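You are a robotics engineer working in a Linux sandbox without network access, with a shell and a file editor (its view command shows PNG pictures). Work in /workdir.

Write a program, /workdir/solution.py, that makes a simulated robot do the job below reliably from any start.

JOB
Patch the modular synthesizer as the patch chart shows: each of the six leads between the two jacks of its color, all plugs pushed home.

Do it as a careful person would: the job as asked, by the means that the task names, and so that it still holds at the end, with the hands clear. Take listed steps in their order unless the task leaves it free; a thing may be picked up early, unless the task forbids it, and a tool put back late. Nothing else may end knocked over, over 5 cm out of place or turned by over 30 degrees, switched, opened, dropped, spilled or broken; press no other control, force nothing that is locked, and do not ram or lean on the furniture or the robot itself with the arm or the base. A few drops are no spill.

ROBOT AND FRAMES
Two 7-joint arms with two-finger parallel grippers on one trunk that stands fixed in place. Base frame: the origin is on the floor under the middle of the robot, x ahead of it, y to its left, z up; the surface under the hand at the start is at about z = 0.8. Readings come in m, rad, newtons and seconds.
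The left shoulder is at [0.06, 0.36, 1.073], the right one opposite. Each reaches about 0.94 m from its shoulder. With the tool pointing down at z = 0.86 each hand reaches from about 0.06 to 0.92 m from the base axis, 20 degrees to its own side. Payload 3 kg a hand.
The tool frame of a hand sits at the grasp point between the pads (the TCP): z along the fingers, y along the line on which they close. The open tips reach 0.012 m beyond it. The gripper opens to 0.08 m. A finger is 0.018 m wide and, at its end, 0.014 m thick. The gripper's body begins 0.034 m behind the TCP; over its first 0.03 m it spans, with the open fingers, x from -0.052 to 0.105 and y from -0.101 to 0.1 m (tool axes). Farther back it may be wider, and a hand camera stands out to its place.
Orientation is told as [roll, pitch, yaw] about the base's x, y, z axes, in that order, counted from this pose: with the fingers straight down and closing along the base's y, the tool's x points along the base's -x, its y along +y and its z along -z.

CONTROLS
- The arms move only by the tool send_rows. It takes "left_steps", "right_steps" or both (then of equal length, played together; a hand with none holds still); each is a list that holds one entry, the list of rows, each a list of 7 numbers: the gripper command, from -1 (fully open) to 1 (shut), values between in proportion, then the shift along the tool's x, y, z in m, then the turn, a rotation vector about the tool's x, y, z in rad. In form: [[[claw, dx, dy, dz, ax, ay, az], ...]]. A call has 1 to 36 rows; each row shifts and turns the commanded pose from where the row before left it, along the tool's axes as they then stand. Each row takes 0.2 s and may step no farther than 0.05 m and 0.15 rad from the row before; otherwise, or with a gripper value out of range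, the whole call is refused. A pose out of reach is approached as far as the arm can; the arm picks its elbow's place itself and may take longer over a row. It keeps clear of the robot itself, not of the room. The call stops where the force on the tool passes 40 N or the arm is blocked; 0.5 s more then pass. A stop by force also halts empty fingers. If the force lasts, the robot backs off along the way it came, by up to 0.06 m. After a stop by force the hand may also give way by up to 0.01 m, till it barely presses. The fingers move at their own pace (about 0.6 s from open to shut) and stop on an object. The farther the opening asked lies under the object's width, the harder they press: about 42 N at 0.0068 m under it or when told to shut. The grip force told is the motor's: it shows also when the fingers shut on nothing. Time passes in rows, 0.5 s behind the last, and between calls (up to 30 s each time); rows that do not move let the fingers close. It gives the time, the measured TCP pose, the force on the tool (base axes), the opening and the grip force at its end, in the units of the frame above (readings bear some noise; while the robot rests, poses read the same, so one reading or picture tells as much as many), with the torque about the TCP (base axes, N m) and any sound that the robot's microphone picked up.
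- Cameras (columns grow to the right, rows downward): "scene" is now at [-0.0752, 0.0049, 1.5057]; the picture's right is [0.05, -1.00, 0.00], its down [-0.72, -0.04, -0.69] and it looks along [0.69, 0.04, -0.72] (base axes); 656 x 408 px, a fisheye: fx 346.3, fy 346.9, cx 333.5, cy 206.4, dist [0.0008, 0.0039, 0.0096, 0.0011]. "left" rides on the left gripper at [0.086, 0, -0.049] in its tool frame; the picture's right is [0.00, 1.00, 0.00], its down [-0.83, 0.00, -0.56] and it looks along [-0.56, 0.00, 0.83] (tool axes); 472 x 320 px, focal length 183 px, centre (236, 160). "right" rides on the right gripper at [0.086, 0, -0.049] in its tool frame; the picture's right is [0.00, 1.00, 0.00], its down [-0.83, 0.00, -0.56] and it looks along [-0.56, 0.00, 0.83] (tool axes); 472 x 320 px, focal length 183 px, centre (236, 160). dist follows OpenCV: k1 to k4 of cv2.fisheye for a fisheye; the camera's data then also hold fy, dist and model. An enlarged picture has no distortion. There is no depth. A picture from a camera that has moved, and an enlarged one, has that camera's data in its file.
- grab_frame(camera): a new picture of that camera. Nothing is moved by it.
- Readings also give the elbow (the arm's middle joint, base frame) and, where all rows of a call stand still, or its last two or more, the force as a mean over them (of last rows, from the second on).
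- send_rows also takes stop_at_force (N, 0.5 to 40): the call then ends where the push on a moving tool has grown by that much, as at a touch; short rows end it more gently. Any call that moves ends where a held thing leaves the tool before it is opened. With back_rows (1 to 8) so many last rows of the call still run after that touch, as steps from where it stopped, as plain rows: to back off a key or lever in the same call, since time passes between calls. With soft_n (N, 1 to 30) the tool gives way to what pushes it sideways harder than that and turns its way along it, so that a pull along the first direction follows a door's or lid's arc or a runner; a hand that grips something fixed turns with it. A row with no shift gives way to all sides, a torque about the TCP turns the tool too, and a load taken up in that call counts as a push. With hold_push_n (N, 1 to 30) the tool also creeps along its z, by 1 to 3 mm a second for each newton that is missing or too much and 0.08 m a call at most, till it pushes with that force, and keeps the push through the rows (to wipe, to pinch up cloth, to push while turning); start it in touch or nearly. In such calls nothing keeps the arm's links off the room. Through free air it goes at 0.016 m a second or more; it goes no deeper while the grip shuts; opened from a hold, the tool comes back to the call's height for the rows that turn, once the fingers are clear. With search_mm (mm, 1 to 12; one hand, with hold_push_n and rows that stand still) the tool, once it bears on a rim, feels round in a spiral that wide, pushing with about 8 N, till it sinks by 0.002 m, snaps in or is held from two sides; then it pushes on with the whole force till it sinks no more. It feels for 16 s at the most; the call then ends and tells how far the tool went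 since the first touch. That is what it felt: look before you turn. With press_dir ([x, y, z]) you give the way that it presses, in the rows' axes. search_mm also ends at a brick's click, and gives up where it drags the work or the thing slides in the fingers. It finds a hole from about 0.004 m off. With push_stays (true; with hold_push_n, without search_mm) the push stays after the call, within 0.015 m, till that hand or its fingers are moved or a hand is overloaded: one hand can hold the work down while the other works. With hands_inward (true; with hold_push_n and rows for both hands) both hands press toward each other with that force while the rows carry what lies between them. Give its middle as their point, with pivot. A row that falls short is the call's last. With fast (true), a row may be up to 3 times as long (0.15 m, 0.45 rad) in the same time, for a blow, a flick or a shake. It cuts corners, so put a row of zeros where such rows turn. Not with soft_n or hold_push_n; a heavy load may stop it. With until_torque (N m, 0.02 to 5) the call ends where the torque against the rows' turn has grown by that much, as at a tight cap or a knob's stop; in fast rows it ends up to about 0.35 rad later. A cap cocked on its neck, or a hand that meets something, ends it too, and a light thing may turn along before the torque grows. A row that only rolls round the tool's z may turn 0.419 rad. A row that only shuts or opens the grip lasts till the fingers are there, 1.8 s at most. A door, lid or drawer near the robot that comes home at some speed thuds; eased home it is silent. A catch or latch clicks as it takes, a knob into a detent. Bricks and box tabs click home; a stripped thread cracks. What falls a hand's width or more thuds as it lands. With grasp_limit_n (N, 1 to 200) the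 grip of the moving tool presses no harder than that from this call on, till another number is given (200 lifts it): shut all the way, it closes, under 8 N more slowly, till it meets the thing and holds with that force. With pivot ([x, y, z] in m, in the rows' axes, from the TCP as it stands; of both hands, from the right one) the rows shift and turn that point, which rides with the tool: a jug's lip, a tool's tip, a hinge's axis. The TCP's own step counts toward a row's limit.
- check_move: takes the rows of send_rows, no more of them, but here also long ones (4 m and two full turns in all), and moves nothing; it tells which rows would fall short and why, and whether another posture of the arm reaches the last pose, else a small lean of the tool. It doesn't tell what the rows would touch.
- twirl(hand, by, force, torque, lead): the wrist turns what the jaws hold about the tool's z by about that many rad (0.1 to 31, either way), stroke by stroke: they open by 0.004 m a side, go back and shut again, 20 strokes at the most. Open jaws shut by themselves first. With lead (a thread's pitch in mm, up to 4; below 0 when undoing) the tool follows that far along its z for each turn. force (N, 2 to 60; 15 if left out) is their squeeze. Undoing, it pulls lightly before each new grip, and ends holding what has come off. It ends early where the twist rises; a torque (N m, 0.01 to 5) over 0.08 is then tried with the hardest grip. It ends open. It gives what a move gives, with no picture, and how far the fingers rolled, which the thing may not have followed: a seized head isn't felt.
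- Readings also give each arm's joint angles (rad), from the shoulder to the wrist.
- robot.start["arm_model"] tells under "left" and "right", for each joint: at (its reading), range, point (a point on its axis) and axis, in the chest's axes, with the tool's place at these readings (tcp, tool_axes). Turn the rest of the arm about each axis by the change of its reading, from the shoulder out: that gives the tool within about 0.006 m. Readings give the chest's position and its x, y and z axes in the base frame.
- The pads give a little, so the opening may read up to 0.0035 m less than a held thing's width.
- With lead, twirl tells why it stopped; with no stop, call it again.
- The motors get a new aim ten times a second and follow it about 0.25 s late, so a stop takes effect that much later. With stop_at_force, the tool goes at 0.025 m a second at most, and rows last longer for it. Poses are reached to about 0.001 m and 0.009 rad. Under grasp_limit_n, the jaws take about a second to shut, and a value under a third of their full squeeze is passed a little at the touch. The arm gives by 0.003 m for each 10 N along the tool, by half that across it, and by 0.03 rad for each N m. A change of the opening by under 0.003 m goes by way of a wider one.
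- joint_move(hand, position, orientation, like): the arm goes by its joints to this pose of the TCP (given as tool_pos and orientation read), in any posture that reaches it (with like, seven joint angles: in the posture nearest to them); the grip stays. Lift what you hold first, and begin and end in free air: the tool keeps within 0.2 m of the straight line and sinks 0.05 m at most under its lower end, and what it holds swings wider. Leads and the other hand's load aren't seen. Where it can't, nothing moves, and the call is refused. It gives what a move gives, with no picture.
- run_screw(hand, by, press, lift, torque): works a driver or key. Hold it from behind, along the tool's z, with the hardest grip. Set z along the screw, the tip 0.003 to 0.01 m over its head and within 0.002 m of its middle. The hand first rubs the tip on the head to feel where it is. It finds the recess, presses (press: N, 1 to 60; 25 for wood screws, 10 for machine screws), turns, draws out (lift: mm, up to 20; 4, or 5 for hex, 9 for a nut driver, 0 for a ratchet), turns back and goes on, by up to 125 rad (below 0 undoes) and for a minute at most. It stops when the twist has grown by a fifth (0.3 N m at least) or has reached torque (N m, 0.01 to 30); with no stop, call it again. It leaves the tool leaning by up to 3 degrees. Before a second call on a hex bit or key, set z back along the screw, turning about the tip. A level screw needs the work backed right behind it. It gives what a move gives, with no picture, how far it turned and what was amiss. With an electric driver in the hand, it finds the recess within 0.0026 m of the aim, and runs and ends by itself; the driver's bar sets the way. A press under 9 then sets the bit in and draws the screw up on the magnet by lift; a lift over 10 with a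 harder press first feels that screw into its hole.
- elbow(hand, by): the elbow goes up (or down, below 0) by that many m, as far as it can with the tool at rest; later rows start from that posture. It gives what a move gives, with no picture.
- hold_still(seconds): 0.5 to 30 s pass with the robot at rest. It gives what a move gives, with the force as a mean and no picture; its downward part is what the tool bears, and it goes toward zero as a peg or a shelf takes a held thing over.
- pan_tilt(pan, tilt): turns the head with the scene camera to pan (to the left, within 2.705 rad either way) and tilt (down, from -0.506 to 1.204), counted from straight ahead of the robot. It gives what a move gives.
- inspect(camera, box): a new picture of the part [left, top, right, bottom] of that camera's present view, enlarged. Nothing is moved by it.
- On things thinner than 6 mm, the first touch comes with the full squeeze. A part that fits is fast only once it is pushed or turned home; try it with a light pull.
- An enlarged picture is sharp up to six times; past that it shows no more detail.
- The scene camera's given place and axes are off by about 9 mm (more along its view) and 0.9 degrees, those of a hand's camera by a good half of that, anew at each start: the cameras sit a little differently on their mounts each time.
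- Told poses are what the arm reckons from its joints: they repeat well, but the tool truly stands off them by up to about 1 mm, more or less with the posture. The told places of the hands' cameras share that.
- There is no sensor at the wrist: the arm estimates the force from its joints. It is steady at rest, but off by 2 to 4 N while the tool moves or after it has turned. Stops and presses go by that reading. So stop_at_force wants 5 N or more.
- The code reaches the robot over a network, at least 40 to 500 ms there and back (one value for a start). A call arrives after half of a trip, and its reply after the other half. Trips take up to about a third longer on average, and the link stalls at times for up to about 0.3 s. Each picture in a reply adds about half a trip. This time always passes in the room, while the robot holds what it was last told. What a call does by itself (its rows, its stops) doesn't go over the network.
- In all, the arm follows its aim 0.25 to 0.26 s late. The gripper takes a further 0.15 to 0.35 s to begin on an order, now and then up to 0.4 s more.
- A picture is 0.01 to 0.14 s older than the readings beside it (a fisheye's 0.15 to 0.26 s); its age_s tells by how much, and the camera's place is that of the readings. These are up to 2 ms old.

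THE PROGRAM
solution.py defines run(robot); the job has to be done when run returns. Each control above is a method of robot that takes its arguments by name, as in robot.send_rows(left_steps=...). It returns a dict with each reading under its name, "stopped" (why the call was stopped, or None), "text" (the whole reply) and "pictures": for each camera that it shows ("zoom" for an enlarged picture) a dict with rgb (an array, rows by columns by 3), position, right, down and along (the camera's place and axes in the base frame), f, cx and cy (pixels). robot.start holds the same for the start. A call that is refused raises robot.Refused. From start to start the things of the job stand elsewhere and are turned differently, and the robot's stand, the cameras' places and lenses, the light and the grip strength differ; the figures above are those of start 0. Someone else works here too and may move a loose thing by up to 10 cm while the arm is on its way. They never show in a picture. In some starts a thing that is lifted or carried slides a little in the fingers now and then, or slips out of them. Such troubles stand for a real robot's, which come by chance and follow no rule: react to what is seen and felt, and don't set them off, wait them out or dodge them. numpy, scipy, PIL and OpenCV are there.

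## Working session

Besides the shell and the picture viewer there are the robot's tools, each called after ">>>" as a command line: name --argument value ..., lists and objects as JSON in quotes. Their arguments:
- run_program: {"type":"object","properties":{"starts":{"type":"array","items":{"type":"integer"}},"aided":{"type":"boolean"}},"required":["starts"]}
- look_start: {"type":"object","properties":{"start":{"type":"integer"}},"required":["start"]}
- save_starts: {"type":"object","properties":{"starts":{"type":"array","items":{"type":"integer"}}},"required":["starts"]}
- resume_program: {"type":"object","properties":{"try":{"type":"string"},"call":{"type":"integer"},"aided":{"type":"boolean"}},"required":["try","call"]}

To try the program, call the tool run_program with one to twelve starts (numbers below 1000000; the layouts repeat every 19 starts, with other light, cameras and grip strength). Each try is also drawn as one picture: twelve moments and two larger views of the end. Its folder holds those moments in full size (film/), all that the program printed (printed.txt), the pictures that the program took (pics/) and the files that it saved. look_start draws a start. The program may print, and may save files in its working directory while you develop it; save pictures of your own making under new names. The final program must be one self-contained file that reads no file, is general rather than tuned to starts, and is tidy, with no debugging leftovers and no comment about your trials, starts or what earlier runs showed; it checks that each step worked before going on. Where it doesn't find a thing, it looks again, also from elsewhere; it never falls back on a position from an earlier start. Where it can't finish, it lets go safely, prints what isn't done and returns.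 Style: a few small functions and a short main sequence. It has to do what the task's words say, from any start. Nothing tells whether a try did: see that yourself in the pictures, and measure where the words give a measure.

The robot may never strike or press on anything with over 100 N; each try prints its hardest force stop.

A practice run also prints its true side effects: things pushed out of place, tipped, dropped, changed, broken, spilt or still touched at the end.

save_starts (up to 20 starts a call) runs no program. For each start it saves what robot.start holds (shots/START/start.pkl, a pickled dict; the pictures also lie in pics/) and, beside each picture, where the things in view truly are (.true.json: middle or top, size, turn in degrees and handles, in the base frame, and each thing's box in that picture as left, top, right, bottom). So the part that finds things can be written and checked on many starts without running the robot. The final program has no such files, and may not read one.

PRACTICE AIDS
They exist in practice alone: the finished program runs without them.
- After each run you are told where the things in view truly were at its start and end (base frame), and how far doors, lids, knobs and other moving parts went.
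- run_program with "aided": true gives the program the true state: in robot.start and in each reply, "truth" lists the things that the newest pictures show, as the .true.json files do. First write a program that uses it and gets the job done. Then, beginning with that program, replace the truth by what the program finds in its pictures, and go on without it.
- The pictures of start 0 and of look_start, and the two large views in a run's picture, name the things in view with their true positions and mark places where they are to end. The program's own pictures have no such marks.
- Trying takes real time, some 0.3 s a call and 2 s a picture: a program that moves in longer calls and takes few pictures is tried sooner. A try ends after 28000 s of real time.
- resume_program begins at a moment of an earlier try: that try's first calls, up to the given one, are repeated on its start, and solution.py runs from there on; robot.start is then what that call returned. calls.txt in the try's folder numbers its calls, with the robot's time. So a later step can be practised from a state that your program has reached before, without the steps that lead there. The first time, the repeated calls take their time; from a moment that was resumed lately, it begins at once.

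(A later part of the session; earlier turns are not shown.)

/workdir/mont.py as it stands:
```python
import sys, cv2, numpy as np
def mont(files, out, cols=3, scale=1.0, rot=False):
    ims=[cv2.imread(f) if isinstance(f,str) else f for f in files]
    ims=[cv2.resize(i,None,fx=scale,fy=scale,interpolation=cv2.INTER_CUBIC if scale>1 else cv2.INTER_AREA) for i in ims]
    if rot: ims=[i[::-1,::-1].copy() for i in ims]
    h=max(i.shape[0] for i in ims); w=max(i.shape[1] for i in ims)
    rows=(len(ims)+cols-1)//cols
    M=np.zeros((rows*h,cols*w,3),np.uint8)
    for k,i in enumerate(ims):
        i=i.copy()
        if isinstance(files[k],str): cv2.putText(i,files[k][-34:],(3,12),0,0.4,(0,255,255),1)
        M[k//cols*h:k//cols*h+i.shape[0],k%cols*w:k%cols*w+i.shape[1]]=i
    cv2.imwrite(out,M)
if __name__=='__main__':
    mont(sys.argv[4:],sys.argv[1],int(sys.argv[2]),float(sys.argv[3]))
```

View /workdir/my/a.png

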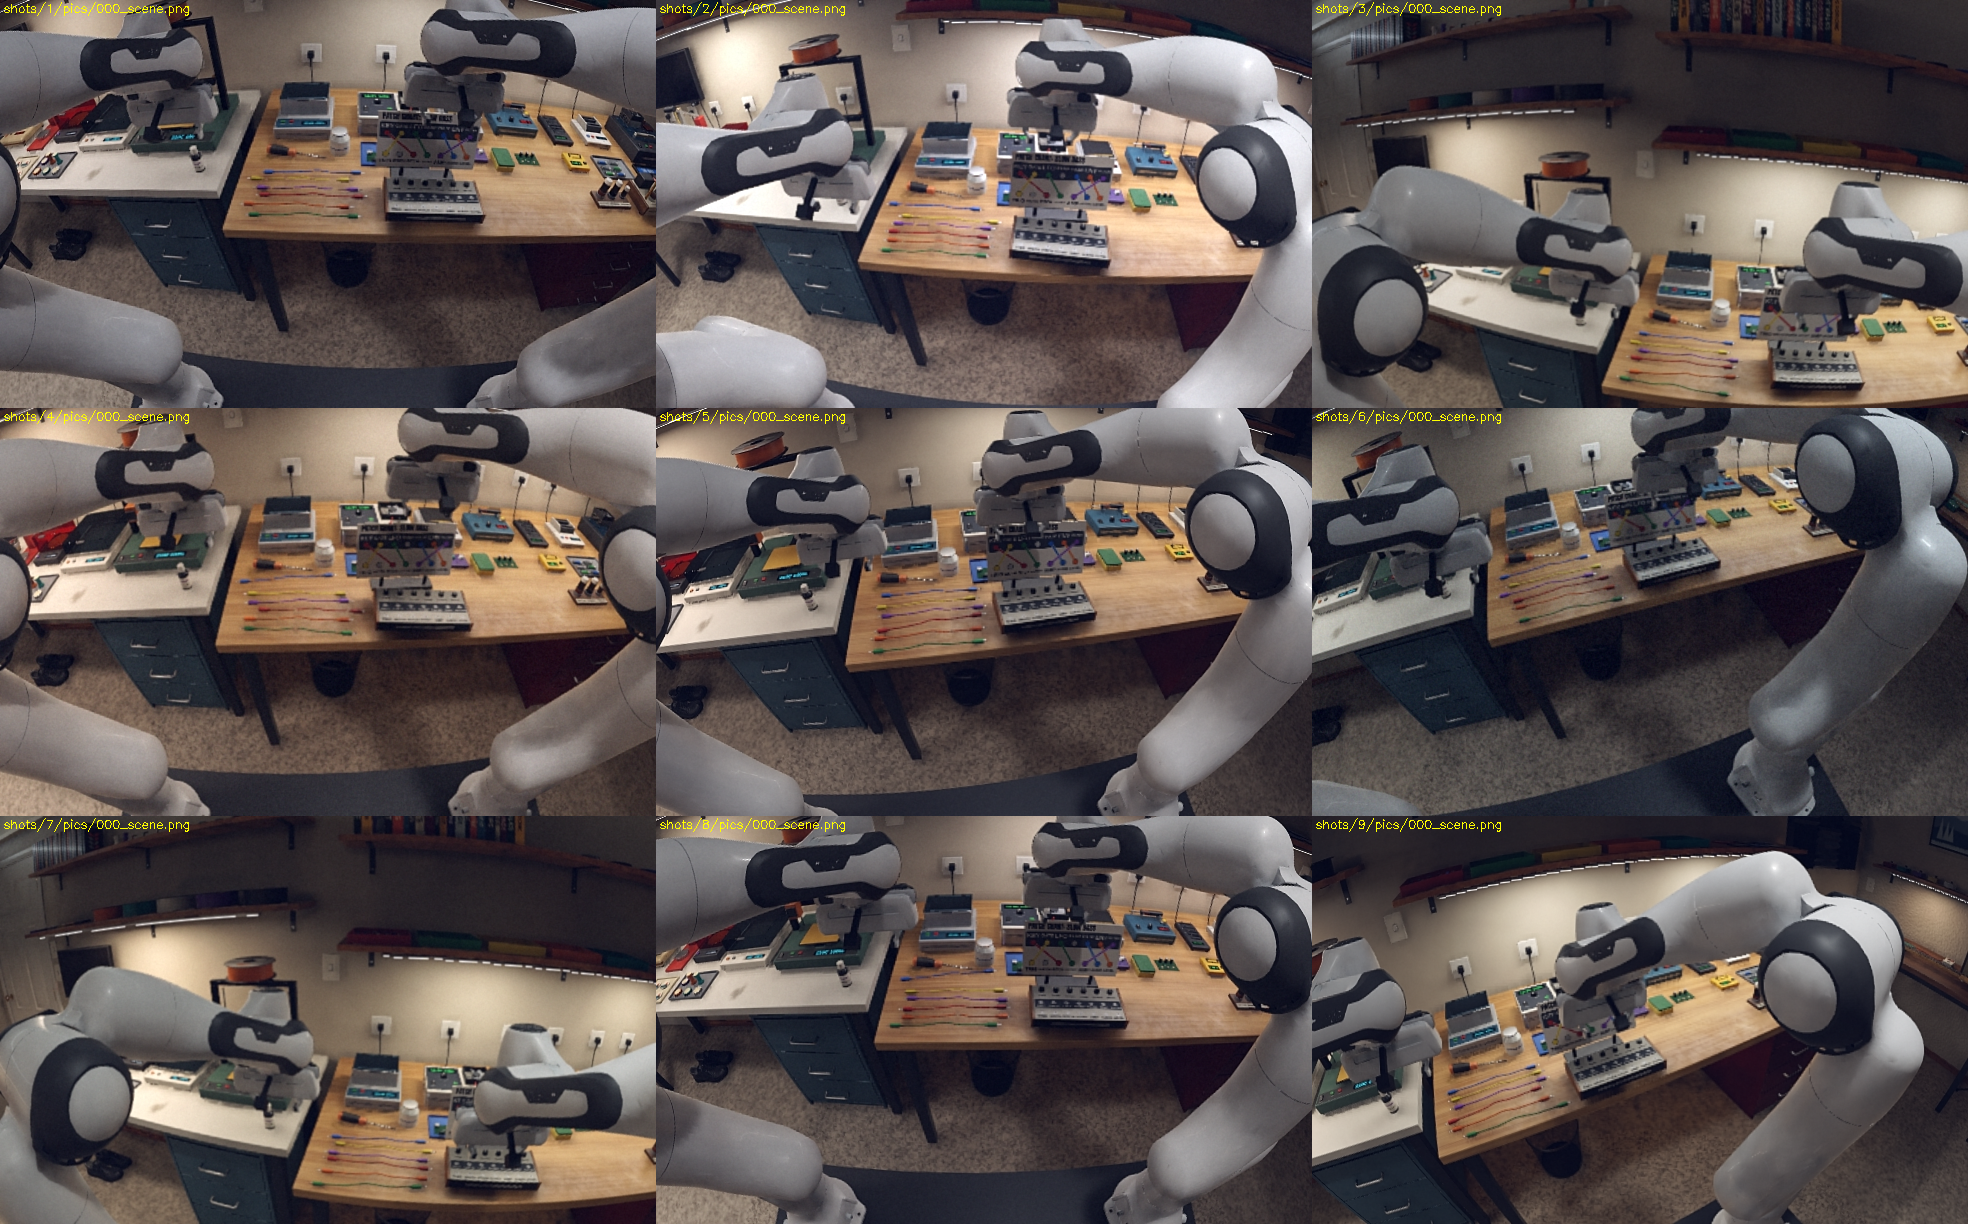

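View /workdir/my/b.png

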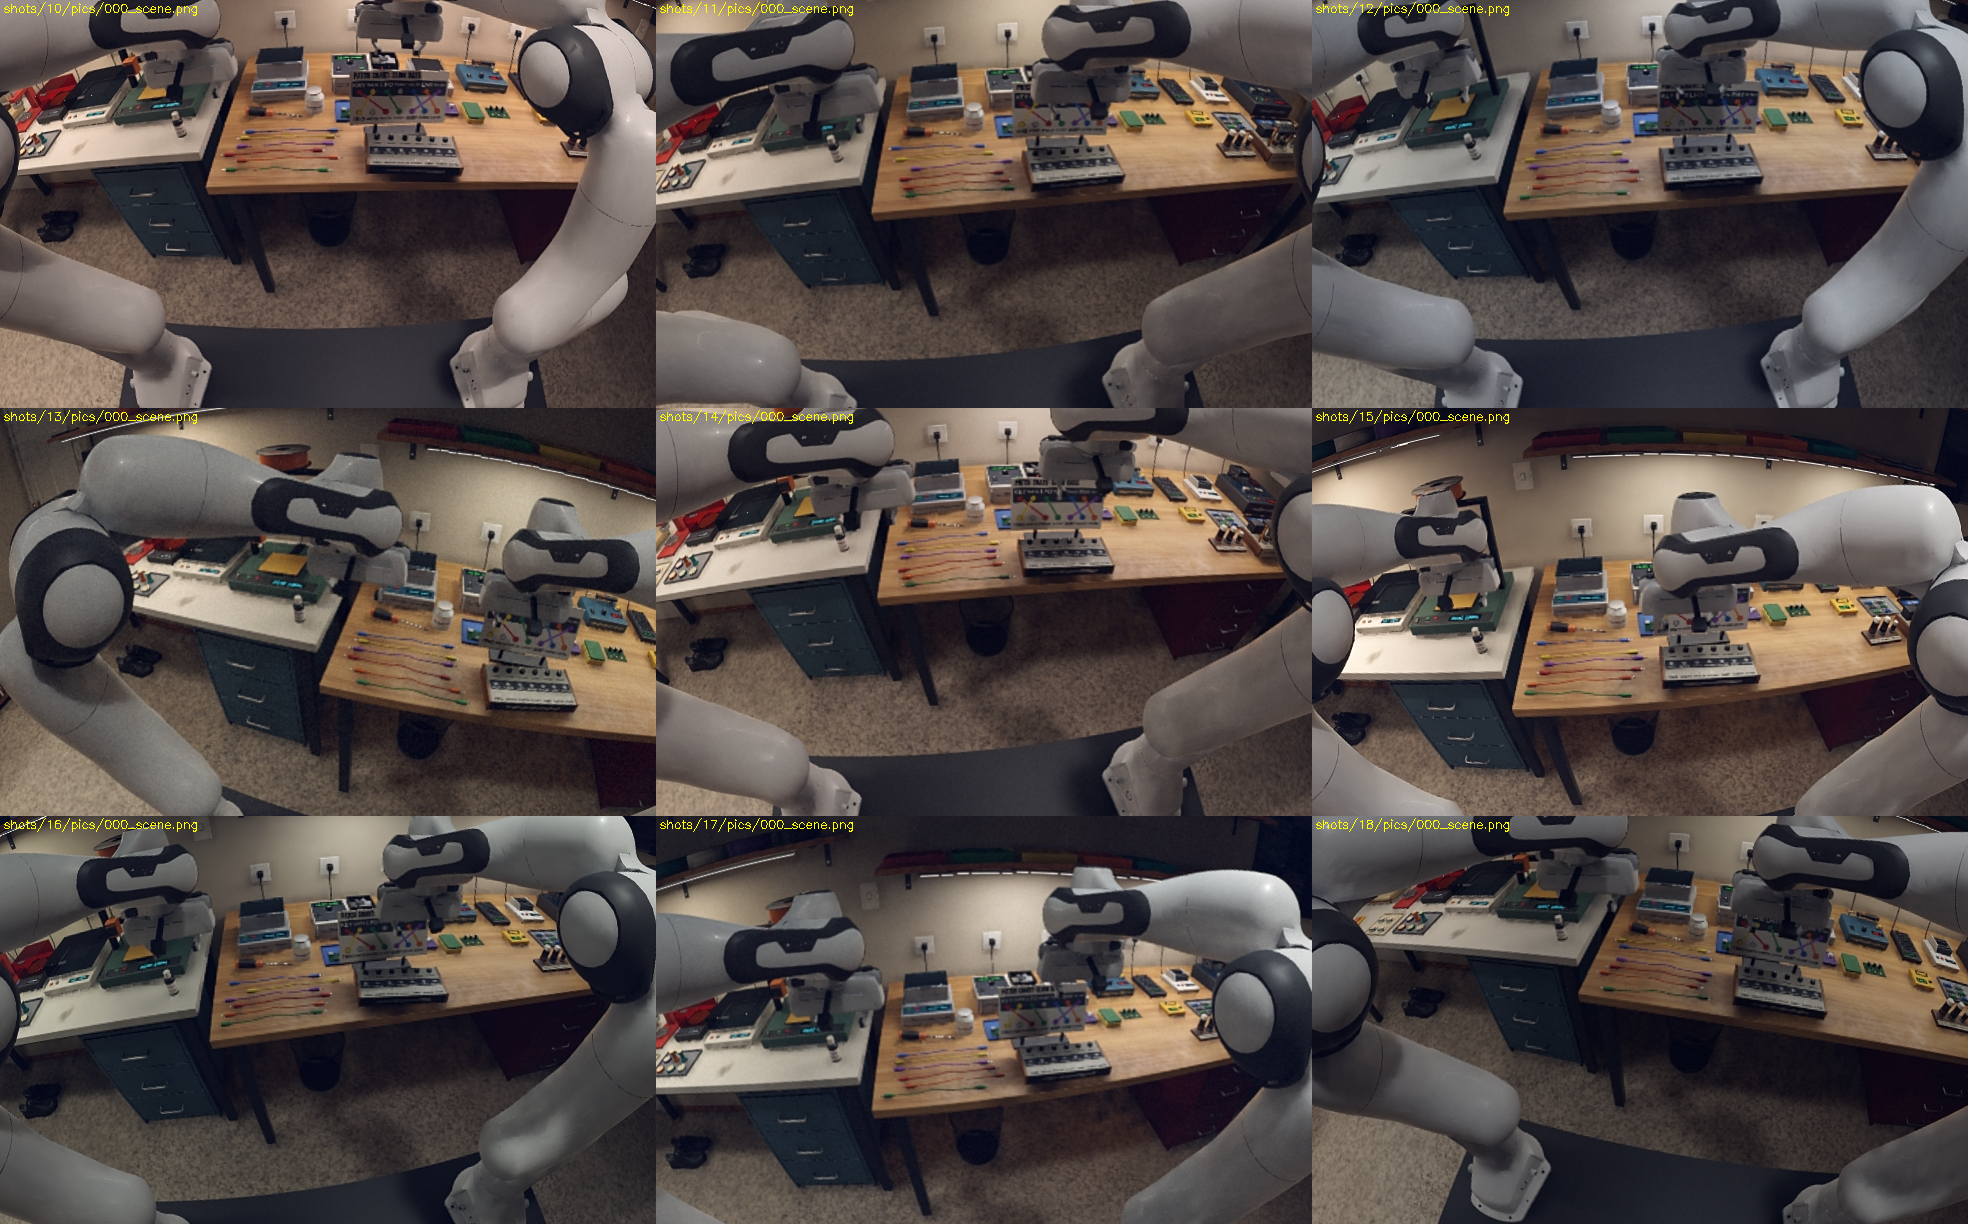

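```bash
cd /workdir; cat > lib0.py <<'E'
import numpy as np, cv2, pickle, time
from scipy.spatial.transform import Rotation as Rot
R0 = np.diag([-1.0, 1.0, -1.0])
def rpy2R(o): return Rot.from_euler('xyz', o).as_matrix() @ R0
def R2rpy(R): return Rot.from_matrix(R @ R0.T).as_euler('xyz')
class Bot:
    def __init__(s, robot):
        s.r = robot; s.last = dict(robot.start); s.claw = {'left': -1, 'right': -1}; s.log = []
    def upd(s, d):
        s.last.update(d); return d
    def pose(s, h): return np.array(s.last[h + '_tool_pos']), rpy2R(s.last[h + '_orientation'])
    def rows(s, h, p, R, v=0.04, w=0.14):
        p0, Ra = s.pose(h)
        rv = Rot.from_matrix(Ra.T @ R).as_rotvec()
        n = int(max(1, np.ceil(np.linalg.norm(p - p0) / v), np.ceil(np.linalg.norm(rv) / w)))
        out = []
        for i in range(n):
            Ri = Ra @ Rot.from_rotvec(rv * i / n).as_matrix()
            out.append([s.claw[h], *(Ri.T @ (p - p0) / n), *(rv / n)])
        return [[float(x) for x in r] for r in out]
    def move(s, h, p, R=None, v=0.04, **kw):
        if R is None: R = s.pose(h)[1]
        rows = s.rows(h, np.array(p, float), R, v)
        for i in range(0, len(rows), 36):
            d = s.upd(s.r.send_rows(**{h + '_steps': [rows[i:i + 36]]}, **kw))
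            if d['stopped']: print('STOP', d['stopped']); break
        return d
    def snap(s, name, cam, box=None):
        d = s.upd(s.r.inspect(camera=cam, box=box) if box else s.r.grab_frame(camera=cam))
        pickle.dump(d, open(name + '.pkl', 'wb'))
        return d
E
cat lib0.py - > solution.py <<'E'
def run(robot):
    b = Bot(robot)
    print(robot.start.get('truth'))
    d = b.move('right', [0.55, -0.17, 1.0], rpy2R([0, 0, 0]))
    print(d['text'], list(d.keys()), list(d['pictures']))
    d = b.snap('a', 'right'); print(d['text'])
    d = b.snap('b', 'right', [118, 80, 354, 240]); print(d['text'], {k:(v if k!='rgb' else v.shape) for k,v in d['pictures']['zoom'].items()})
    d = b.move('right', [0.55, -0.17, 0.98], rpy2R([0, -0.7, 0]))
    d = b.snap('c', 'right', [118, 80, 354, 240])
    d = b.move('right', [0.68, -0.17, 1.0], rpy2R([0, 0.5, 0]))
    d = b.snap('d', 'right', [118, 60, 354, 220])
    d = b.move('right', [0.45, -0.45, 1.1], rpy2R([0, 0, 0]))
    d = b.snap('e', 'scene', [360, 90, 500, 215]); print(d['text'], {k:(v if k!='rgb' else v.shape) for k,v in d['pictures']['zoom'].items()})
    d = b.move('left', [0.6, 0.02, 0.9], rpy2R([0, 0, 0]))
    d = b.snap('f', 'left')
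    d = b.snap('g', 'left', [158, 80, 314, 186])
    print(d.get('truth'))
    d = b.move('left', [0.66, 0.1, 0.93], rpy2R([0, -0.6, -1.57]))
    d = b.snap('h', 'left', [118, 80, 354, 240])
    print(d['text'])
E
```

```text
(no output)
```

>>> run_program --starts '[0]' --aided true

```text
start 0: the program ran to its end; ended at 16 s after 14 calls; force stops 0; side effects: none; picture: runs/003_start0/film.png
truly, at the start (base frame, m): green patch lead middle [0.599, 0.134, 0.803]; green plug middle [0.587, 0.273, 0.806], turned -177.0 degrees; green plug middle [0.6, -0.006, 0.806], turned -177.0 degrees; orange patch lead middle [0.628, 0.136, 0.803]; orange plug middle [0.617, 0.275, 0.806], turned -177.0 degrees; orange plug middle [0.63, -0.003, 0.806], turned -177.0 degrees; red patch lead middle [0.664, 0.124, 0.803]; red plug middle [0.65, 0.263, 0.806], turned -176.0 degrees; red plug middle [0.667, -0.016, 0.806], turned -176.0 degrees; purple patch lead middle [0.712, 0.122, 0.803]; purple plug middle [0.705, 0.261, 0.806], turned -179.0 degrees; purple plug middle [0.709, -0.018, 0.806], turned -179.0 degrees; yellow patch lead middle [0.752, 0.129, 0.803]; yellow plug middle [0.754, 0.268, 0.806], turned 177.0 degrees; yellow plug middle [0.74, -0.01, 0.806], turned 177.0 degrees; blue patch lead middle [0.817, 0.161, 0.803]
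truly, at the end (base frame, m): green patch lead middle [0.599, 0.134, 0.803]; green plug middle [0.6, -0.006, 0.806], turned -177.0 degrees; orange patch lead middle [0.628, 0.136, 0.803]; orange plug middle [0.63, -0.003, 0.806], turned -177.0 degrees; red patch lead middle [0.664, 0.124, 0.803]; red plug middle [0.65, 0.263, 0.806], turned -176.0 degrees; red plug middle [0.667, -0.016, 0.806], turned -176.0 degrees; purple patch lead middle [0.712, 0.122, 0.803]; purple plug middle [0.705, 0.261, 0.806], turned -179.0 degrees; purple plug middle [0.709, -0.018, 0.806], turned -179.0 degrees; yellow patch lead middle [0.752, 0.129, 0.803]; yellow plug middle [0.754, 0.268, 0.806], turned 177.0 degrees; yellow plug middle [0.74, -0.01, 0.806], turned 177.0 degrees; blue patch lead middle [0.817, 0.161, 0.803]; blue plug middle [0.805, 0.3, 0.806], turned -177.0 degrees; blue plug middle [0.818, 0.021, 0.806], turned -177.0 degrees
': [[0.599, 0.017, 0.806], [0.599, 0.017, 0.806], [0.588, 0.25, 0.806], [0.588, 0.25, 0.806]], 'top_z': 0.806}, {'name': 'green plug', 'centre': [0.6, -0.006, 0.806], 'size': [0.012, 0.012, 0.049], 'yaw': -177.0, 'tilt': 90, 'foot_top_z': [0.8, 0.812]}, {'name': 'orange patch lead', 'centre': [0.628, 0.136, 0.803], 'corners': [[0.629, 0.019, 0.806], [0.629, 0.019, 0.806], [0.618, 0.253, 0.806], [0.618, 0.253, 0.806]], 'top_z': 0.806}, {'name': 'orange plug', 'centre': [0.63, -0.003, 0.806], 'size': [0.012, 0.012, 0.049], 'yaw': -177.0, 'tilt': 90, 'foot_top_z': [0.8, 0.812]}, {'name': 'red patch lead', 'centre': [0.664, 0.124, 0.803], 'corners': [[0.666, 0.007, 0.806], [0.666, 0.007, 0.806], [0.652, 0.24, 0.806], [0.652, 0.24, 0.806]], 'top_z': 0.806}, {'name': 'red plug', 'centre': [0.65, 0.263, 0.806], 'size': [0.012, 0.012, 0.049], 'yaw':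 -176.0, 'tilt': 90, 'foot_top_z': [0.8, 0.812]}, {'name': 'red plug', 'centre': [0.667, -0.016, 0.806], 'size': [0.012, 0.012, 0.049], 'yaw': -176.0, 'tilt': 90, 'foot_top_z': [0.8, 0.812]}, {'name': 'purple patch lead', 'centre': [0.712, 0.122, 0.803], 'corners': [[0.709, 0.005, 0.806], [0.709, 0.005, 0.806], [0.705, 0.239, 0.806], [0.705, 0.239, 0.806]], 'top_z': 0.806}, {'name': 'purple plug', 'centre': [0.705, 0.261, 0.806], 'size': [0.012, 0.012, 0.049], 'yaw': -179.0, 'tilt': 90, 'foot_top_z': [0.8, 0.812]}, {'name': 'purple plug', 'centre': [0.709, -0.018, 0.806], 'size': [0.012, 0.012, 0.049], 'yaw': -179.0, 'tilt': 90, 'foot_top_z': [0.8, 0.812]}, {'name': 'yellow patch lead', 'centre': [0.752, 0.129, 0.803], 'corners': [[0.741, 0.012, 0.806], [0.753, 0.246, 0.806], [0.753, 0.246, 0.806], [0.741, 0.012, 0.806]], 'top_z': 0.806}, {'name': 'yellow plug', 'centre': [0.754, 0.268, 0.806], 'size': [0.012, 0.012, 0.049], 'yaw': 177.0, 'tilt': 90, 'foot_top_z': [0.8, 0.812]}, {'name': 'yellow plug', 'centre': [0.74, -0.01, 0.806], 'size': [0.012, 0.012, 0.049], 'yaw': 177.0, 'tilt': 90, 'foot_top_z': [0.8, 0.812]}, {'name': 'blue patch lead', 'centre': [0.817, 0.161, 0.803], 'corners': [[0.817, 0.043, 0.806], [0.817, 0.043, 0.806], [0.806, 0.277, 0.806], [0.806, 0.277, 0.806]], 'top_z': 0.806}, {'name': 'blue plug', 'centre': [0.805, 0.3, 0.806], 'size': [0.012, 0.012, 0.049], 'yaw': -177.0, 'tilt': 90, 'foot_top_z': [0.8, 0.812]}, {'name': 'blue plug', 'centre': [0.818, 0.021, 0.806], 'size': [0.012, 0.012, 0.049], 'yaw': -177.0, 'tilt': 90, 'foot_top_z': [0.8, 0.812]}]
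2.00 times; it has an f, cx and cy of its own
```

```bash
cd /workdir; ls -R runs/003_start0; cat runs/003_start0/calls.txt; cut -c1-600 runs/003_start0/printed.txt; python3 mont.py my/a.png 2 1 runs/003_start0/pics/*zoom*.png
```

```text
runs/003_start0:
a.pkl
b.pkl
c.pkl
calls.txt
d.pkl
e.pkl
f.pkl
film
film.png
g.pkl
h.pkl
pics
printed.txt
solution.py

runs/003_start0/film:
00_0s.png
01_0s.png
02_6s.png
03_6s.png
04_6s.png
05_6s.png
06_12s.png
07_12s.png
08_12s.png
09_12s.png
10_16s.png
11_16s.png

runs/003_start0/pics:
000_left.json
000_left.png
000_right.json
000_right.png
000_scene.json
000_scene.png
002_right.json
002_right.png
003_zoom.json
003_zoom.png
005_zoom.json
005_zoom.png
008_zoom.json
008_zoom.png
010_zoom.json
010_zoom.png
013_left.json
013_left.png
014_zoom.json
014_zoom.png
016_zoom.json
016_zoom.png
1 1.4 s send_rows
2 1.5 s grab_frame
3 1.8 s inspect
4 3.6 s send_rows
5 3.8 s inspect
6 6.4 s send_rows
7 6.5 s inspect
8 9.2 s send_rows
9 9.4 s inspect
10 11.9 s send_rows
11 12.0 s grab_frame
12 12.2 s inspect
13 15.3 s send_rows
14 15.5 s inspect
[{'name': 'green patch lead', 'centre': [0.599, 0.134, 0.803], 'corners': [[0.599, 0.017, 0.806], [0.599, 0.017, 0.806], [0.588, 0.25, 0.806], [0.588, 0.25, 0.806]], 'top_z': 0.806}, {'name': 'green plug', 'centre': [0.587, 0.273, 0.806], 'size': [0.012, 0.012, 0.049], 'yaw': -177.0, 'tilt': 90, 'foot_top_z': [0.8, 0.812]}, {'name': 'green plug', 'centre': [0.6, -0.006, 0.806], 'size': [0.012, 0.012, 0.049], 'yaw': -177.0, 'tilt': 90, 'foot_top_z': [0.8, 0.812]}, {'name': 'orange patch lead', 'centre': [0.628, 0.136, 0.803], 'corners': [[0.629, 0.019, 0.806], [0.629, 0.019, 0.806], [0.618, 0.2
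t: 1.4
left_tool_pos: [0.5504, 0.3046, 1.0894]
left_orientation: [0.0, 0.0, -0.002]
left_ft_force: [0.5, 0.0, -0.4]
left_moment: [0.07, 0.03, 0.07]
left_finger_gap: 0.0801
left_finger_force: 0.0
left_joint angles: [0.045, -0.176, 0.065, 2.22, 0.014, 1.096, 0.101]
left_elbow: [0.086, 0.3539, 1.3989]
right_tool_pos: [0.5499, -0.1698, 1.0006]
right_orientation: [0.0, -0.002, 0.0]
right_ft_force: [0.6, 0.3, -1.0]
right_moment: [-0.15, 0.1, -0.05]
right_finger_gap: 0.0801
right_finger_force: 0.1
right_joint angles: [0.257, 0.017, 0.113, 2.241, -0.003, 0.881, 0.374]
right_elbow: [0.1419, -0.3291, 1.3871]
right joints allow a turn about the tool's z of: [1.571, -4.014]
chest position: [0.0002, 0.0001, 1.0729]
chest axes: [[1.0, 0.0, -0.0001], [0.0, 1.0, 0.0], [0.0001, 0.0, 1.0]]
head pan, tilt: [0.054, 0.81] ['stopped', 'text', 't', 'left_tool_pos', 'left_orientation', 'left_ft_force', 'left_moment', 'left_finger_gap', 'left_finger_force', 'left_joint angles', 'left_elbow', 'right_tool_pos', 'right_orientation', 'right_ft_force', 'right_moment', 'right_finger_gap', 'right_finger_force', 'right_joint angles', 'right_elbow', "right joints allow a turn about the tool's z of", 'chest position', 'chest axes', 'head pan, tilt', 'truth', 'pictures'] []
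taken
2.00 times; it has an f, cx and cy of its own {'position': array([ 0.4627, -0.1699,  1.049 ]), 'right': array([4.e-04, 1.e+00, 1.e-04]), 'down': array([ 8.269e-01, -4.000e-04,  5.624e-01]), 'along': array([ 5.624e-01, -2.000e-04, -8.269e-01]), 'f': 365.9, 'cx': 236.0, 'cy': 160.0, 'age_s': 0.099, 'rgb': (320, 472, 3)}
4.06 times; it has an f, cx and cy of its own {'position': array([-0.0755,  0.0047,  1.5057]), 'right': array([ 5.430e-02, -9.985e-01, -1.000e-04]), 'down': array([-0.7235, -0.0393, -0.6893]), 'along': array([ 0.6882,  0.0375, -0.7245]), 'f': 1405.1, 'cx': -108.1, 'cy': 575.8, 'age_s': 0.187, 'rgb': (656, 656, 3)}
[{'name': 'green patch lead', 'centre': [0.599, 0.134, 0.803], 'corners': [[0.599, 0.017, 0.806], [0.599, 0.017, 0.806], [0.588, 0.25, 0.806], [0.588, 0.25, 0.806]], 'top_z': 0.806}, {'name': 'green plug', 'centre': [0.6, -0.006, 0.806], 'size': [0.012, 0.012, 0.049], 'yaw': -177.0, 'tilt': 90, 'foot_top_z': [0.8, 0.812]}, {'name': 'orange patch lead', 'centre': [0.628, 0.136, 0.803], 'corners': [[0.629, 0.019, 0.806], [0.629, 0.019, 0.806], [0.618, 0.253, 0.806], [0.618, 0.253, 0.806]], 'top_z': 0.806}, {'name': 'orange plug', 'centre': [0.63, -0.003, 0.806], 'size': [0.012, 0.012, 0.049], 'y
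2.00 times; it has an f, cx and cy of its own
```

View /workdir/runs/003_start0/film.png

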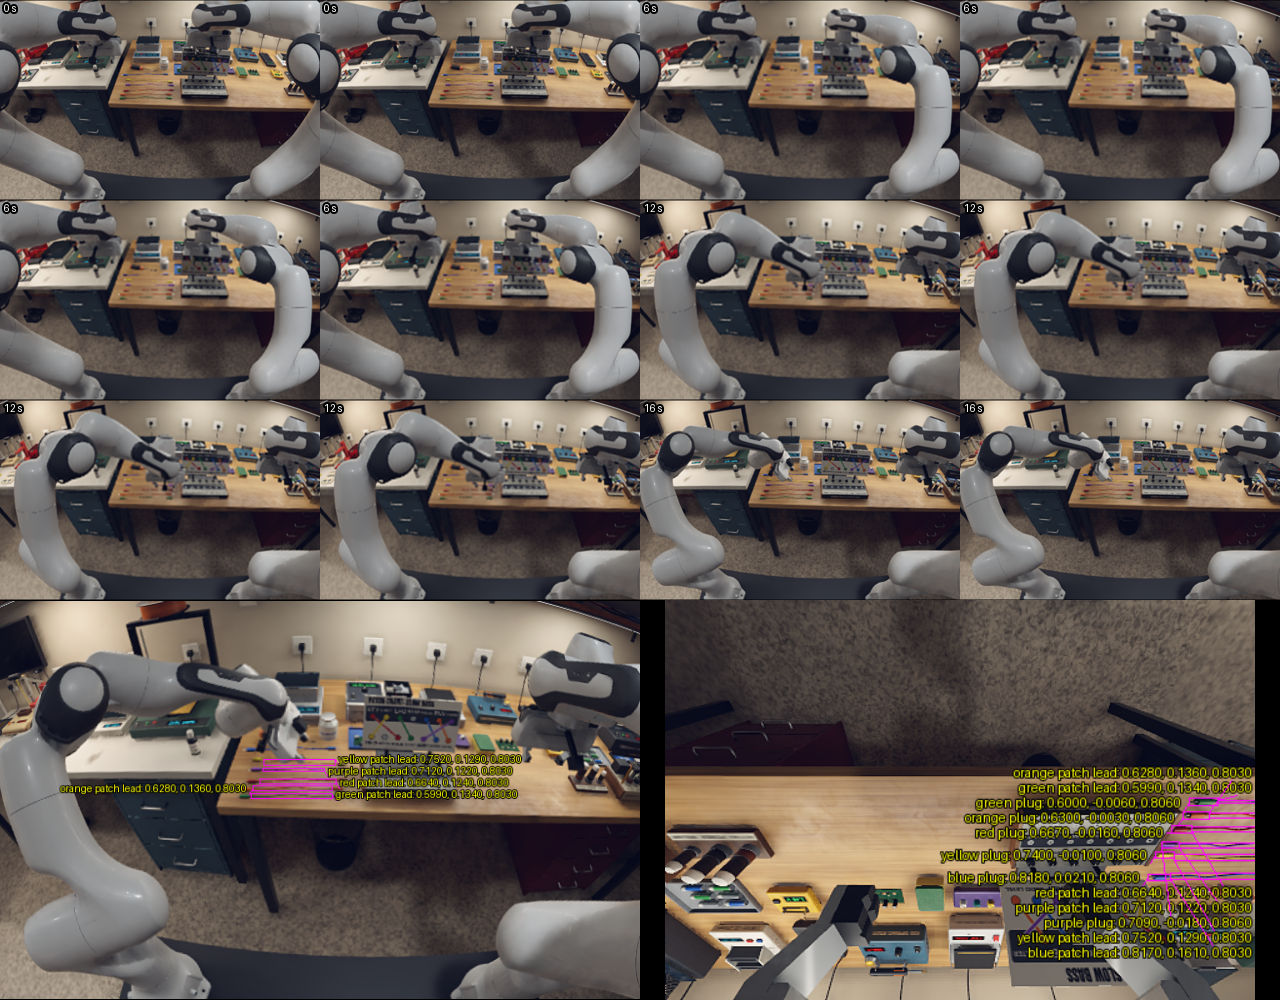

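```bash
cd /workdir; P=runs/003_start0/pics; python3 -c "
from mont import *
P='$P/'
mont([P+x for x in ['002_right.png','003_zoom.png','005_zoom.png','008_zoom.png','013_left.png','014_zoom.png','016_zoom.png']],'my/a.png',2,2,True)"
```

```text
(no output)
```

View /workdir/my/a.png

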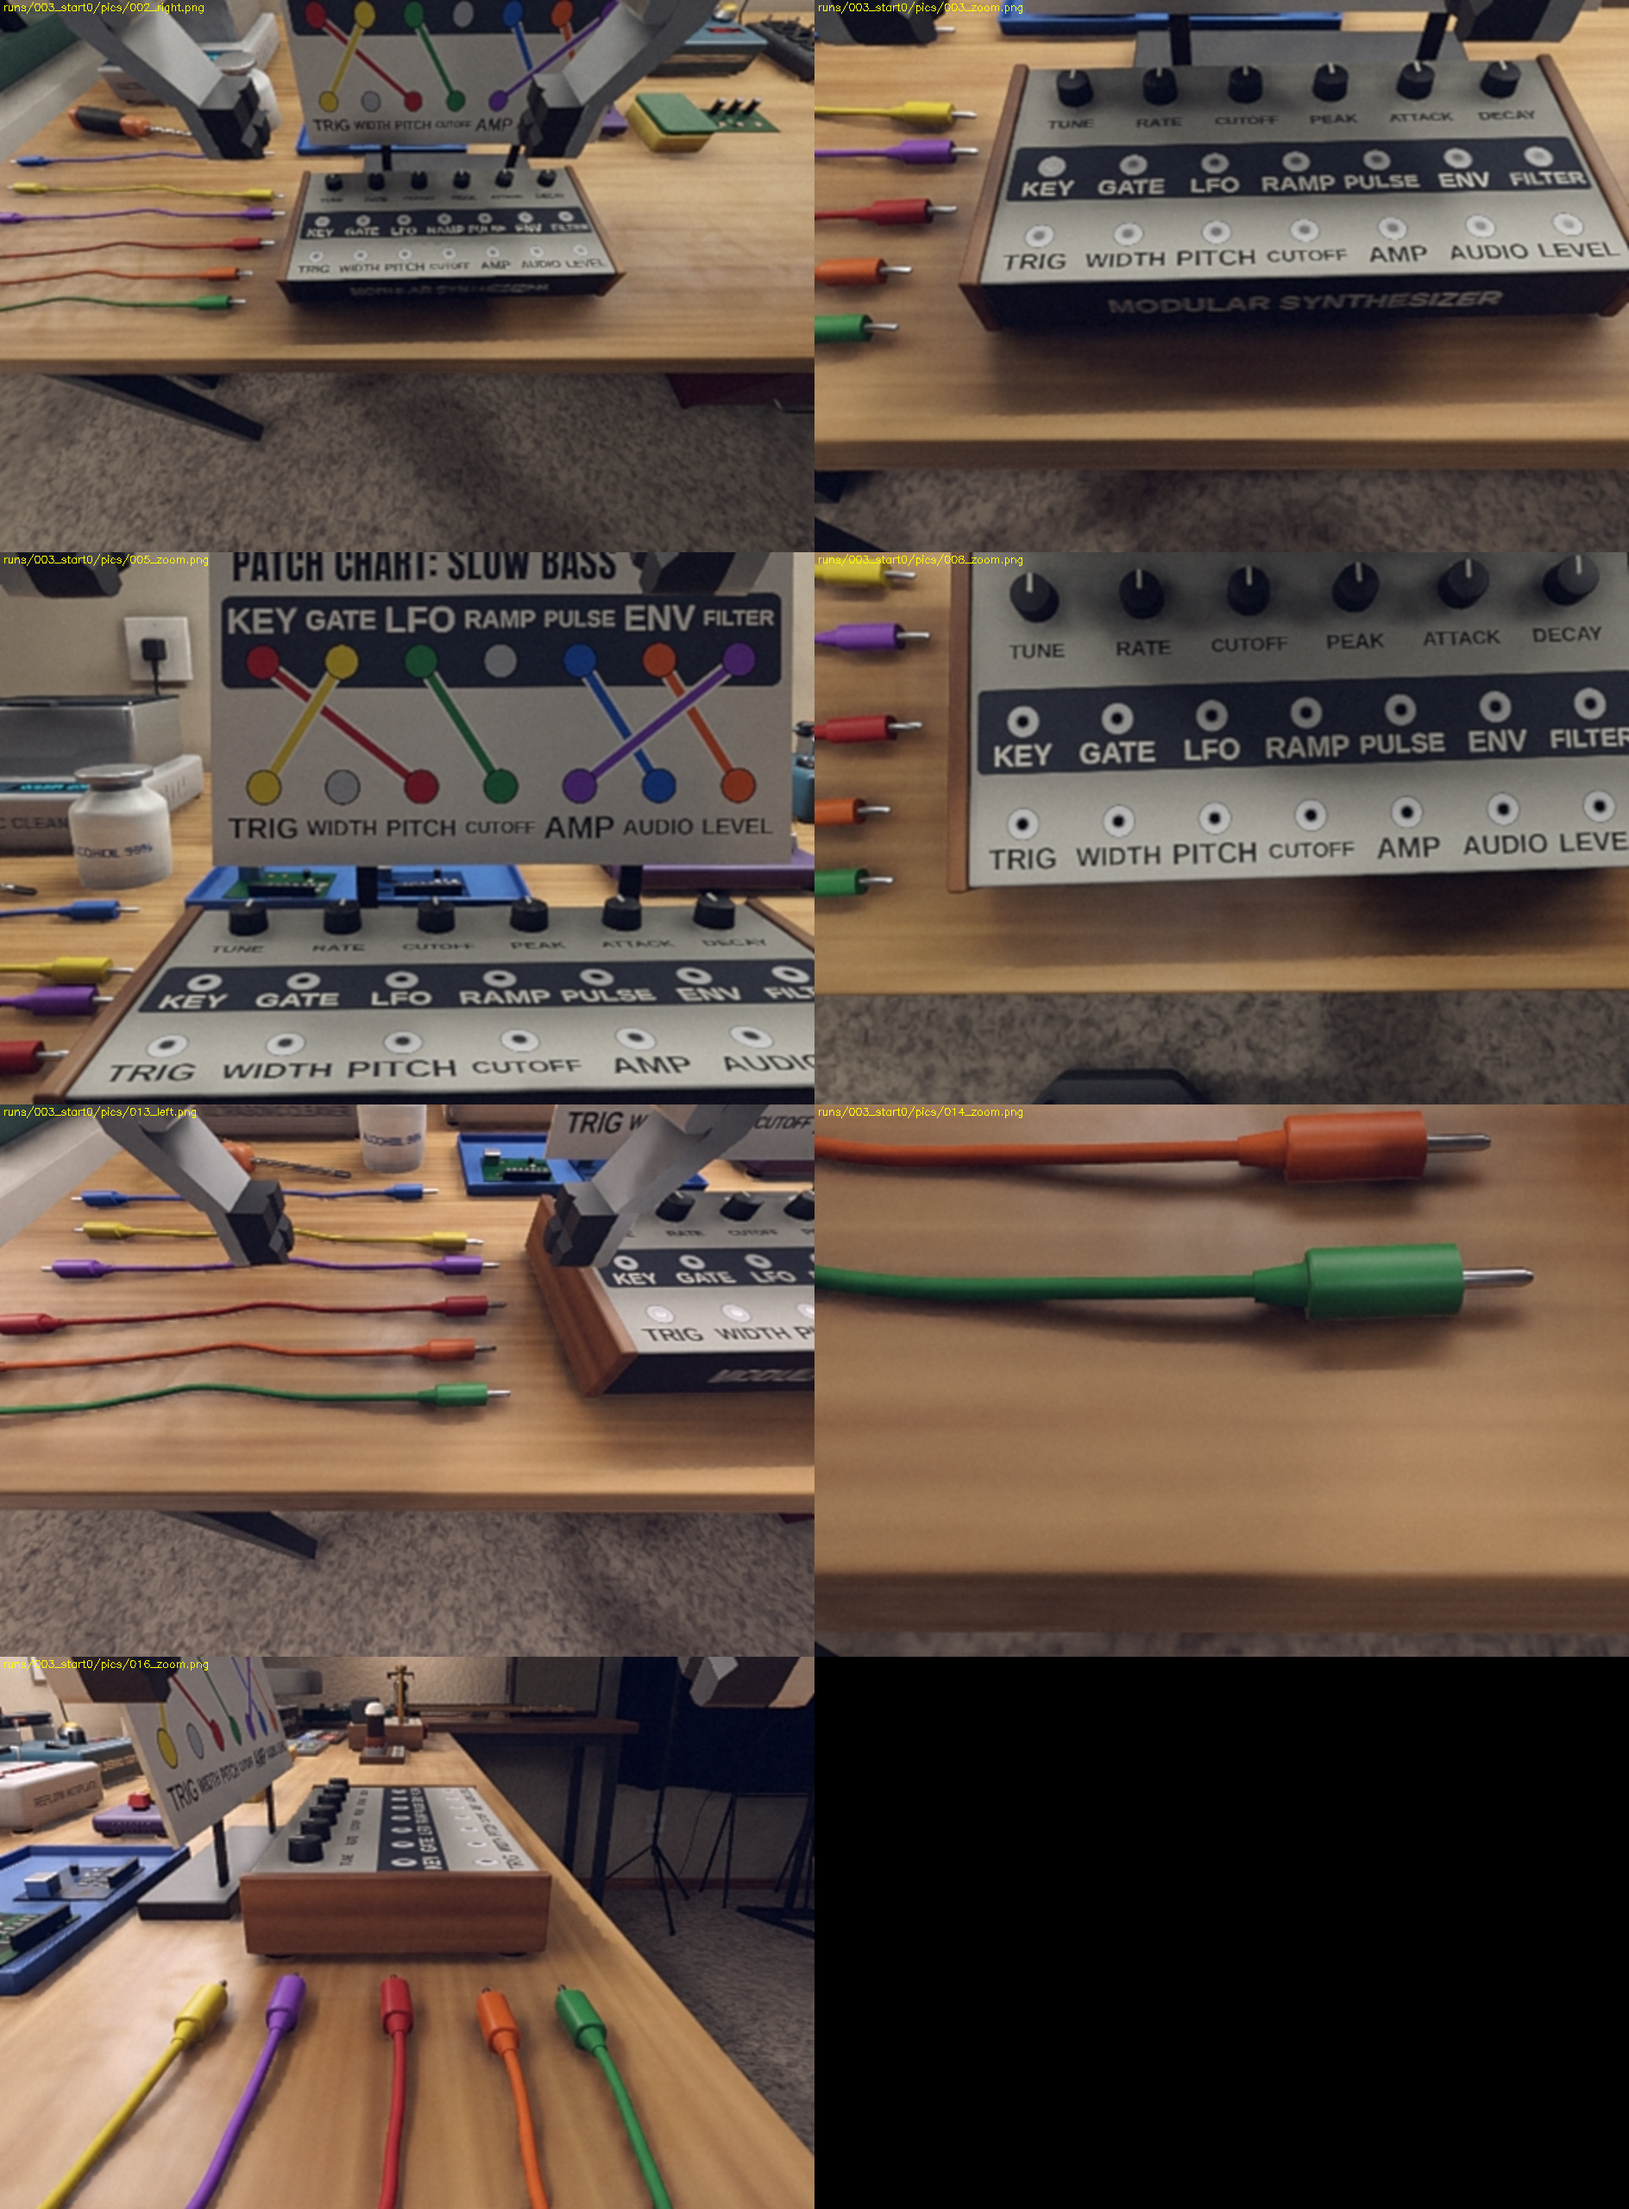

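View /workdir/runs/003_start0/pics/010_zoom.png

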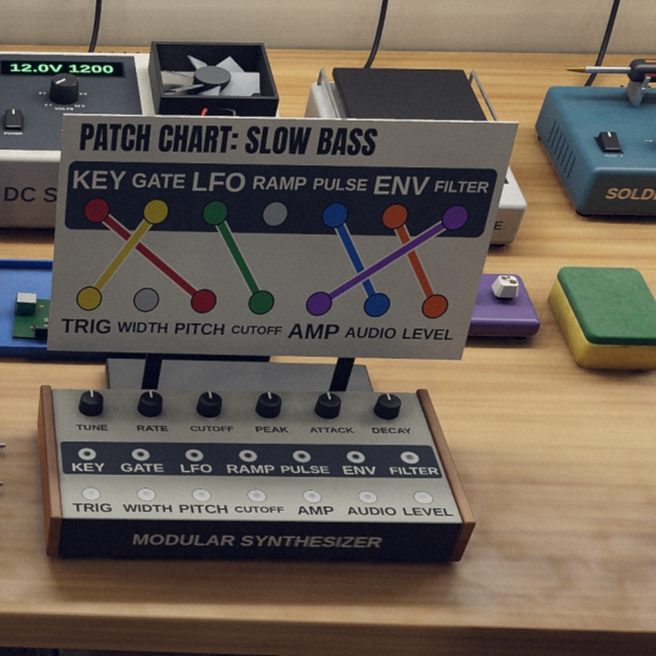

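```bash
cd /workdir; cat > geo.py <<'E'
import numpy as np, json, cv2, pickle
def load(path):
    c=json.load(open(path.replace('.png','.json')))
    c={k:(np.array(v) if isinstance(v,list) else v) for k,v in c.items()}
    c['rgb']=cv2.imread(path)[:,:,::-1].copy(); return c
def ray(c,u,v):
    d=c['along']+c['right']*(u-c['cx'])/c['f']+c['down']*(v-c['cy'])/c['f']; return d/np.linalg.norm(d)
def proj(c,P):
    d=np.asarray(P)-c['position']; z=d@c['along']
    return np.stack([c['cx']+c['f']*(d@c['right'])/z,c['cy']+c['f']*(d@c['down'])/z],-1)
def tri(obs):
    A=np.zeros((3,3));b=np.zeros(3)
    for c,u,v in obs:
        d=ray(c,u,v);M=np.eye(3)-np.outer(d,d);A+=M;b+=M@c['position']
    return np.linalg.solve(A,b)
def onz(c,u,v,z):
    d=ray(c,u,v); return c['position']+d*(z-c['position'][2])/d[2]
E
python3 - <<'E'
from geo import *
np.set_printoptions(precision=4,suppress=True)
P='runs/003_start0/pics/'
b=load(P+'003_zoom.png');c=load(P+'005_zoom.png');d=load(P+'008_zoom.png');s=load(P+'010_zoom.png');g=load(P+'014_zoom.png');h=load(P+'016_zoom.png');a=load(P+'002_right.png')
def m(cam,x,y): return (cam,472-(x%826)/1.75,320-(y%560)/1.75)
print('KEY',tri([m(b,1067,168),m(c,207,995),m(d,1037,731)]))
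print('TRIG',tri([m(b,1054,239),m(c,169,1059),m(d,1037,835)]))
print('ENV',tri([m(b,1478,160),m(c,703,989),m(d,1516,716)]))
print('AUDIO',tri([m(b,1501,229),m(c,762,1050),m(d,1524,820)]))
print('knob top',tri([m(b,1089,82),m(c,250,918),m(d,1044,600)]))
print('front left',tri([m(b,995,288),m(c,70,1112),m(d,982,900)]))
print('back left',tri([m(b,1043,68),m(c,205,920)]))
print('chart BL',tri([m(c,216,877),(s,47,351),m(a,310,148),m(h,181,1873)]))
print('chart BR',tri([m(c,800,874),(s,462,360)]))
print('chart red',tri([m(c,266,671),(s,96,210),m(a,319,14)]))
print('chart yel',tri([m(c,267,798),(s,89,298),m(a,333,102)]))
for p in [(1554,1294),(1484,1297),(1326,1301),(1272,1304),(1400,1264),(1400,1336),(1200,1294),(1200,1316),(1515,1287),(1515,1306)]: print(p,onz(*m(g,*p),0.806))
print('table edge',onz(*m(g,1200,1592),0.8))
E
cat lib0.py - > solution.py <<'E'
def toolR(z, y):
    z = np.array(z, float); z /= np.linalg.norm(z); y = np.array(y, float); y -= z * (y @ z); y /= np.linalg.norm(y)
    return np.stack([np.cross(y, z), y, z], 1)
def tr(d, n):
    print([(t['name'], t['centre'], t.get('yaw'), t.get('tilt')) for t in d['truth'] if n in t['name']])
def run(robot):
    b = Bot(robot)
    # look at the left hand from the side with the right camera
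    b.move('left', [0.5, 0.1, 1.0], rpy2R([0, 0, 0]))
    b.move('right', [0.5, -0.15, 1.12], toolR([0, 0.83, -0.56], [-1, 0, 0]))
    print(b.last['text'])
    b.snap('a', 'right'); b.snap('a', 'right', [118, 80, 354, 240])
    b.claw['left'] = 0.7
    b.move('left', [0.5, 0.1, 1.0], rpy2R([0, 0, -1.57]))
    b.snap('a', 'right'); b.snap('a', 'right', [118, 80, 354, 240])
    b.snap('a', 'left', [177, 220, 295, 300])
    th = np.radians(50)
    a = np.array([0.013, -0.279, 0]); a /= np.linalg.norm(a)
    z = a * np.cos(th) + np.array([0, 0, -1]) * np.sin(th)
    R = toolR(z, np.cross([0, 0, 1], a))
    print(R)
    b.claw['left'] = 0.4
    p = np.array([0.6, -0.006, 0.807]) - a * 0.006
    b.move('right', [0.42, -0.17, 0.96], toolR([0.55, 0.45, -0.7], [-0.6, 0.7, 0]))
    b.move('left', p + [0, 0, 0.05], R)
    print(b.last['text'])
    d = b.move('left', p + [0, 0, -0.005], R, v=0.005, stop_at_force=6)
    print(d['text'])
    b.snap('a', 'right'); b.snap('a', 'left')
    b.move('left', b.pose('left')[0] + [0, 0, 0.001], R)
    b.claw['left'] = 1
    d = b.upd(robot.send_rows(left_steps=[[[1, 0, 0, 0, 0, 0, 0]]])); print(d['text'])
    b.snap('a', 'left', [177, 200, 295, 280])
    b.move('left', p + [0, 0, 0.08], R)
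    tr(b.snap('a', 'right'), 'green')
    R2 = Rot.from_rotvec(R[:, 1] * -np.pi / 2).as_matrix() @ R
    if (R2 @ R.T @ a)[2] > 0: R2 = Rot.from_rotvec(R[:, 1] * np.pi / 2).as_matrix() @ R
    R2 = toolR([np.sin(th), 0, -np.cos(th)], [0, 1, 0])
    b.move('right', [0.55, -0.25, 1.0], toolR([0, 0.7, -0.7], [-1, 0, 0]))
    b.move('left', p + [0, 0.08, 0.08], R2)
    tr(b.snap('a', 'right'), 'green')
    b.snap('a', 'left', [177, 200, 295, 280])
    b.move('left', p + [0, 0.1, 0.3], R2)
    tr(b.snap('a', 'right'), 'green')
    print(b.last['text'])
E
```

```text
KEY [ 0.6653 -0.093   0.8409]
TRIG [ 0.6256 -0.0936  0.8408]
ENV [ 0.6701 -0.2779  0.8405]
AUDIO [ 0.6301 -0.279   0.8409]
knob top [ 0.7127 -0.0981  0.8513]
front left [ 0.6017 -0.0743  0.8405]
back left [ 0.7304 -0.0721  0.8439]
chart BL [ 0.7604 -0.0665  0.8585]
chart BR [ 0.7947 -0.3827  0.8468]
chart red [ 0.8115 -0.0904  0.9541]
chart yel [ 0.7943 -0.0911  0.8887]
(1554, 1294) [ 0.6023 -0.0357  0.806 ]
(1484, 1297) [ 0.6017 -0.0234  0.806 ]
(1326, 1301) [0.601  0.0041 0.806 ]
(1272, 1304) [0.6004 0.0134 0.806 ]
(1400, 1264) [ 0.6087 -0.0095  0.806 ]
(1400, 1336) [ 0.594  -0.0081  0.806 ]
(1200, 1294) [0.6025 0.0259 0.806 ]
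(1200, 1316) [0.598  0.0258 0.806 ]
(1515, 1287) [ 0.6038 -0.0292  0.806 ]
(1515, 1306) [ 0.5999 -0.0285  0.806 ]
table edge [0.5533 0.0251 0.8   ]
```

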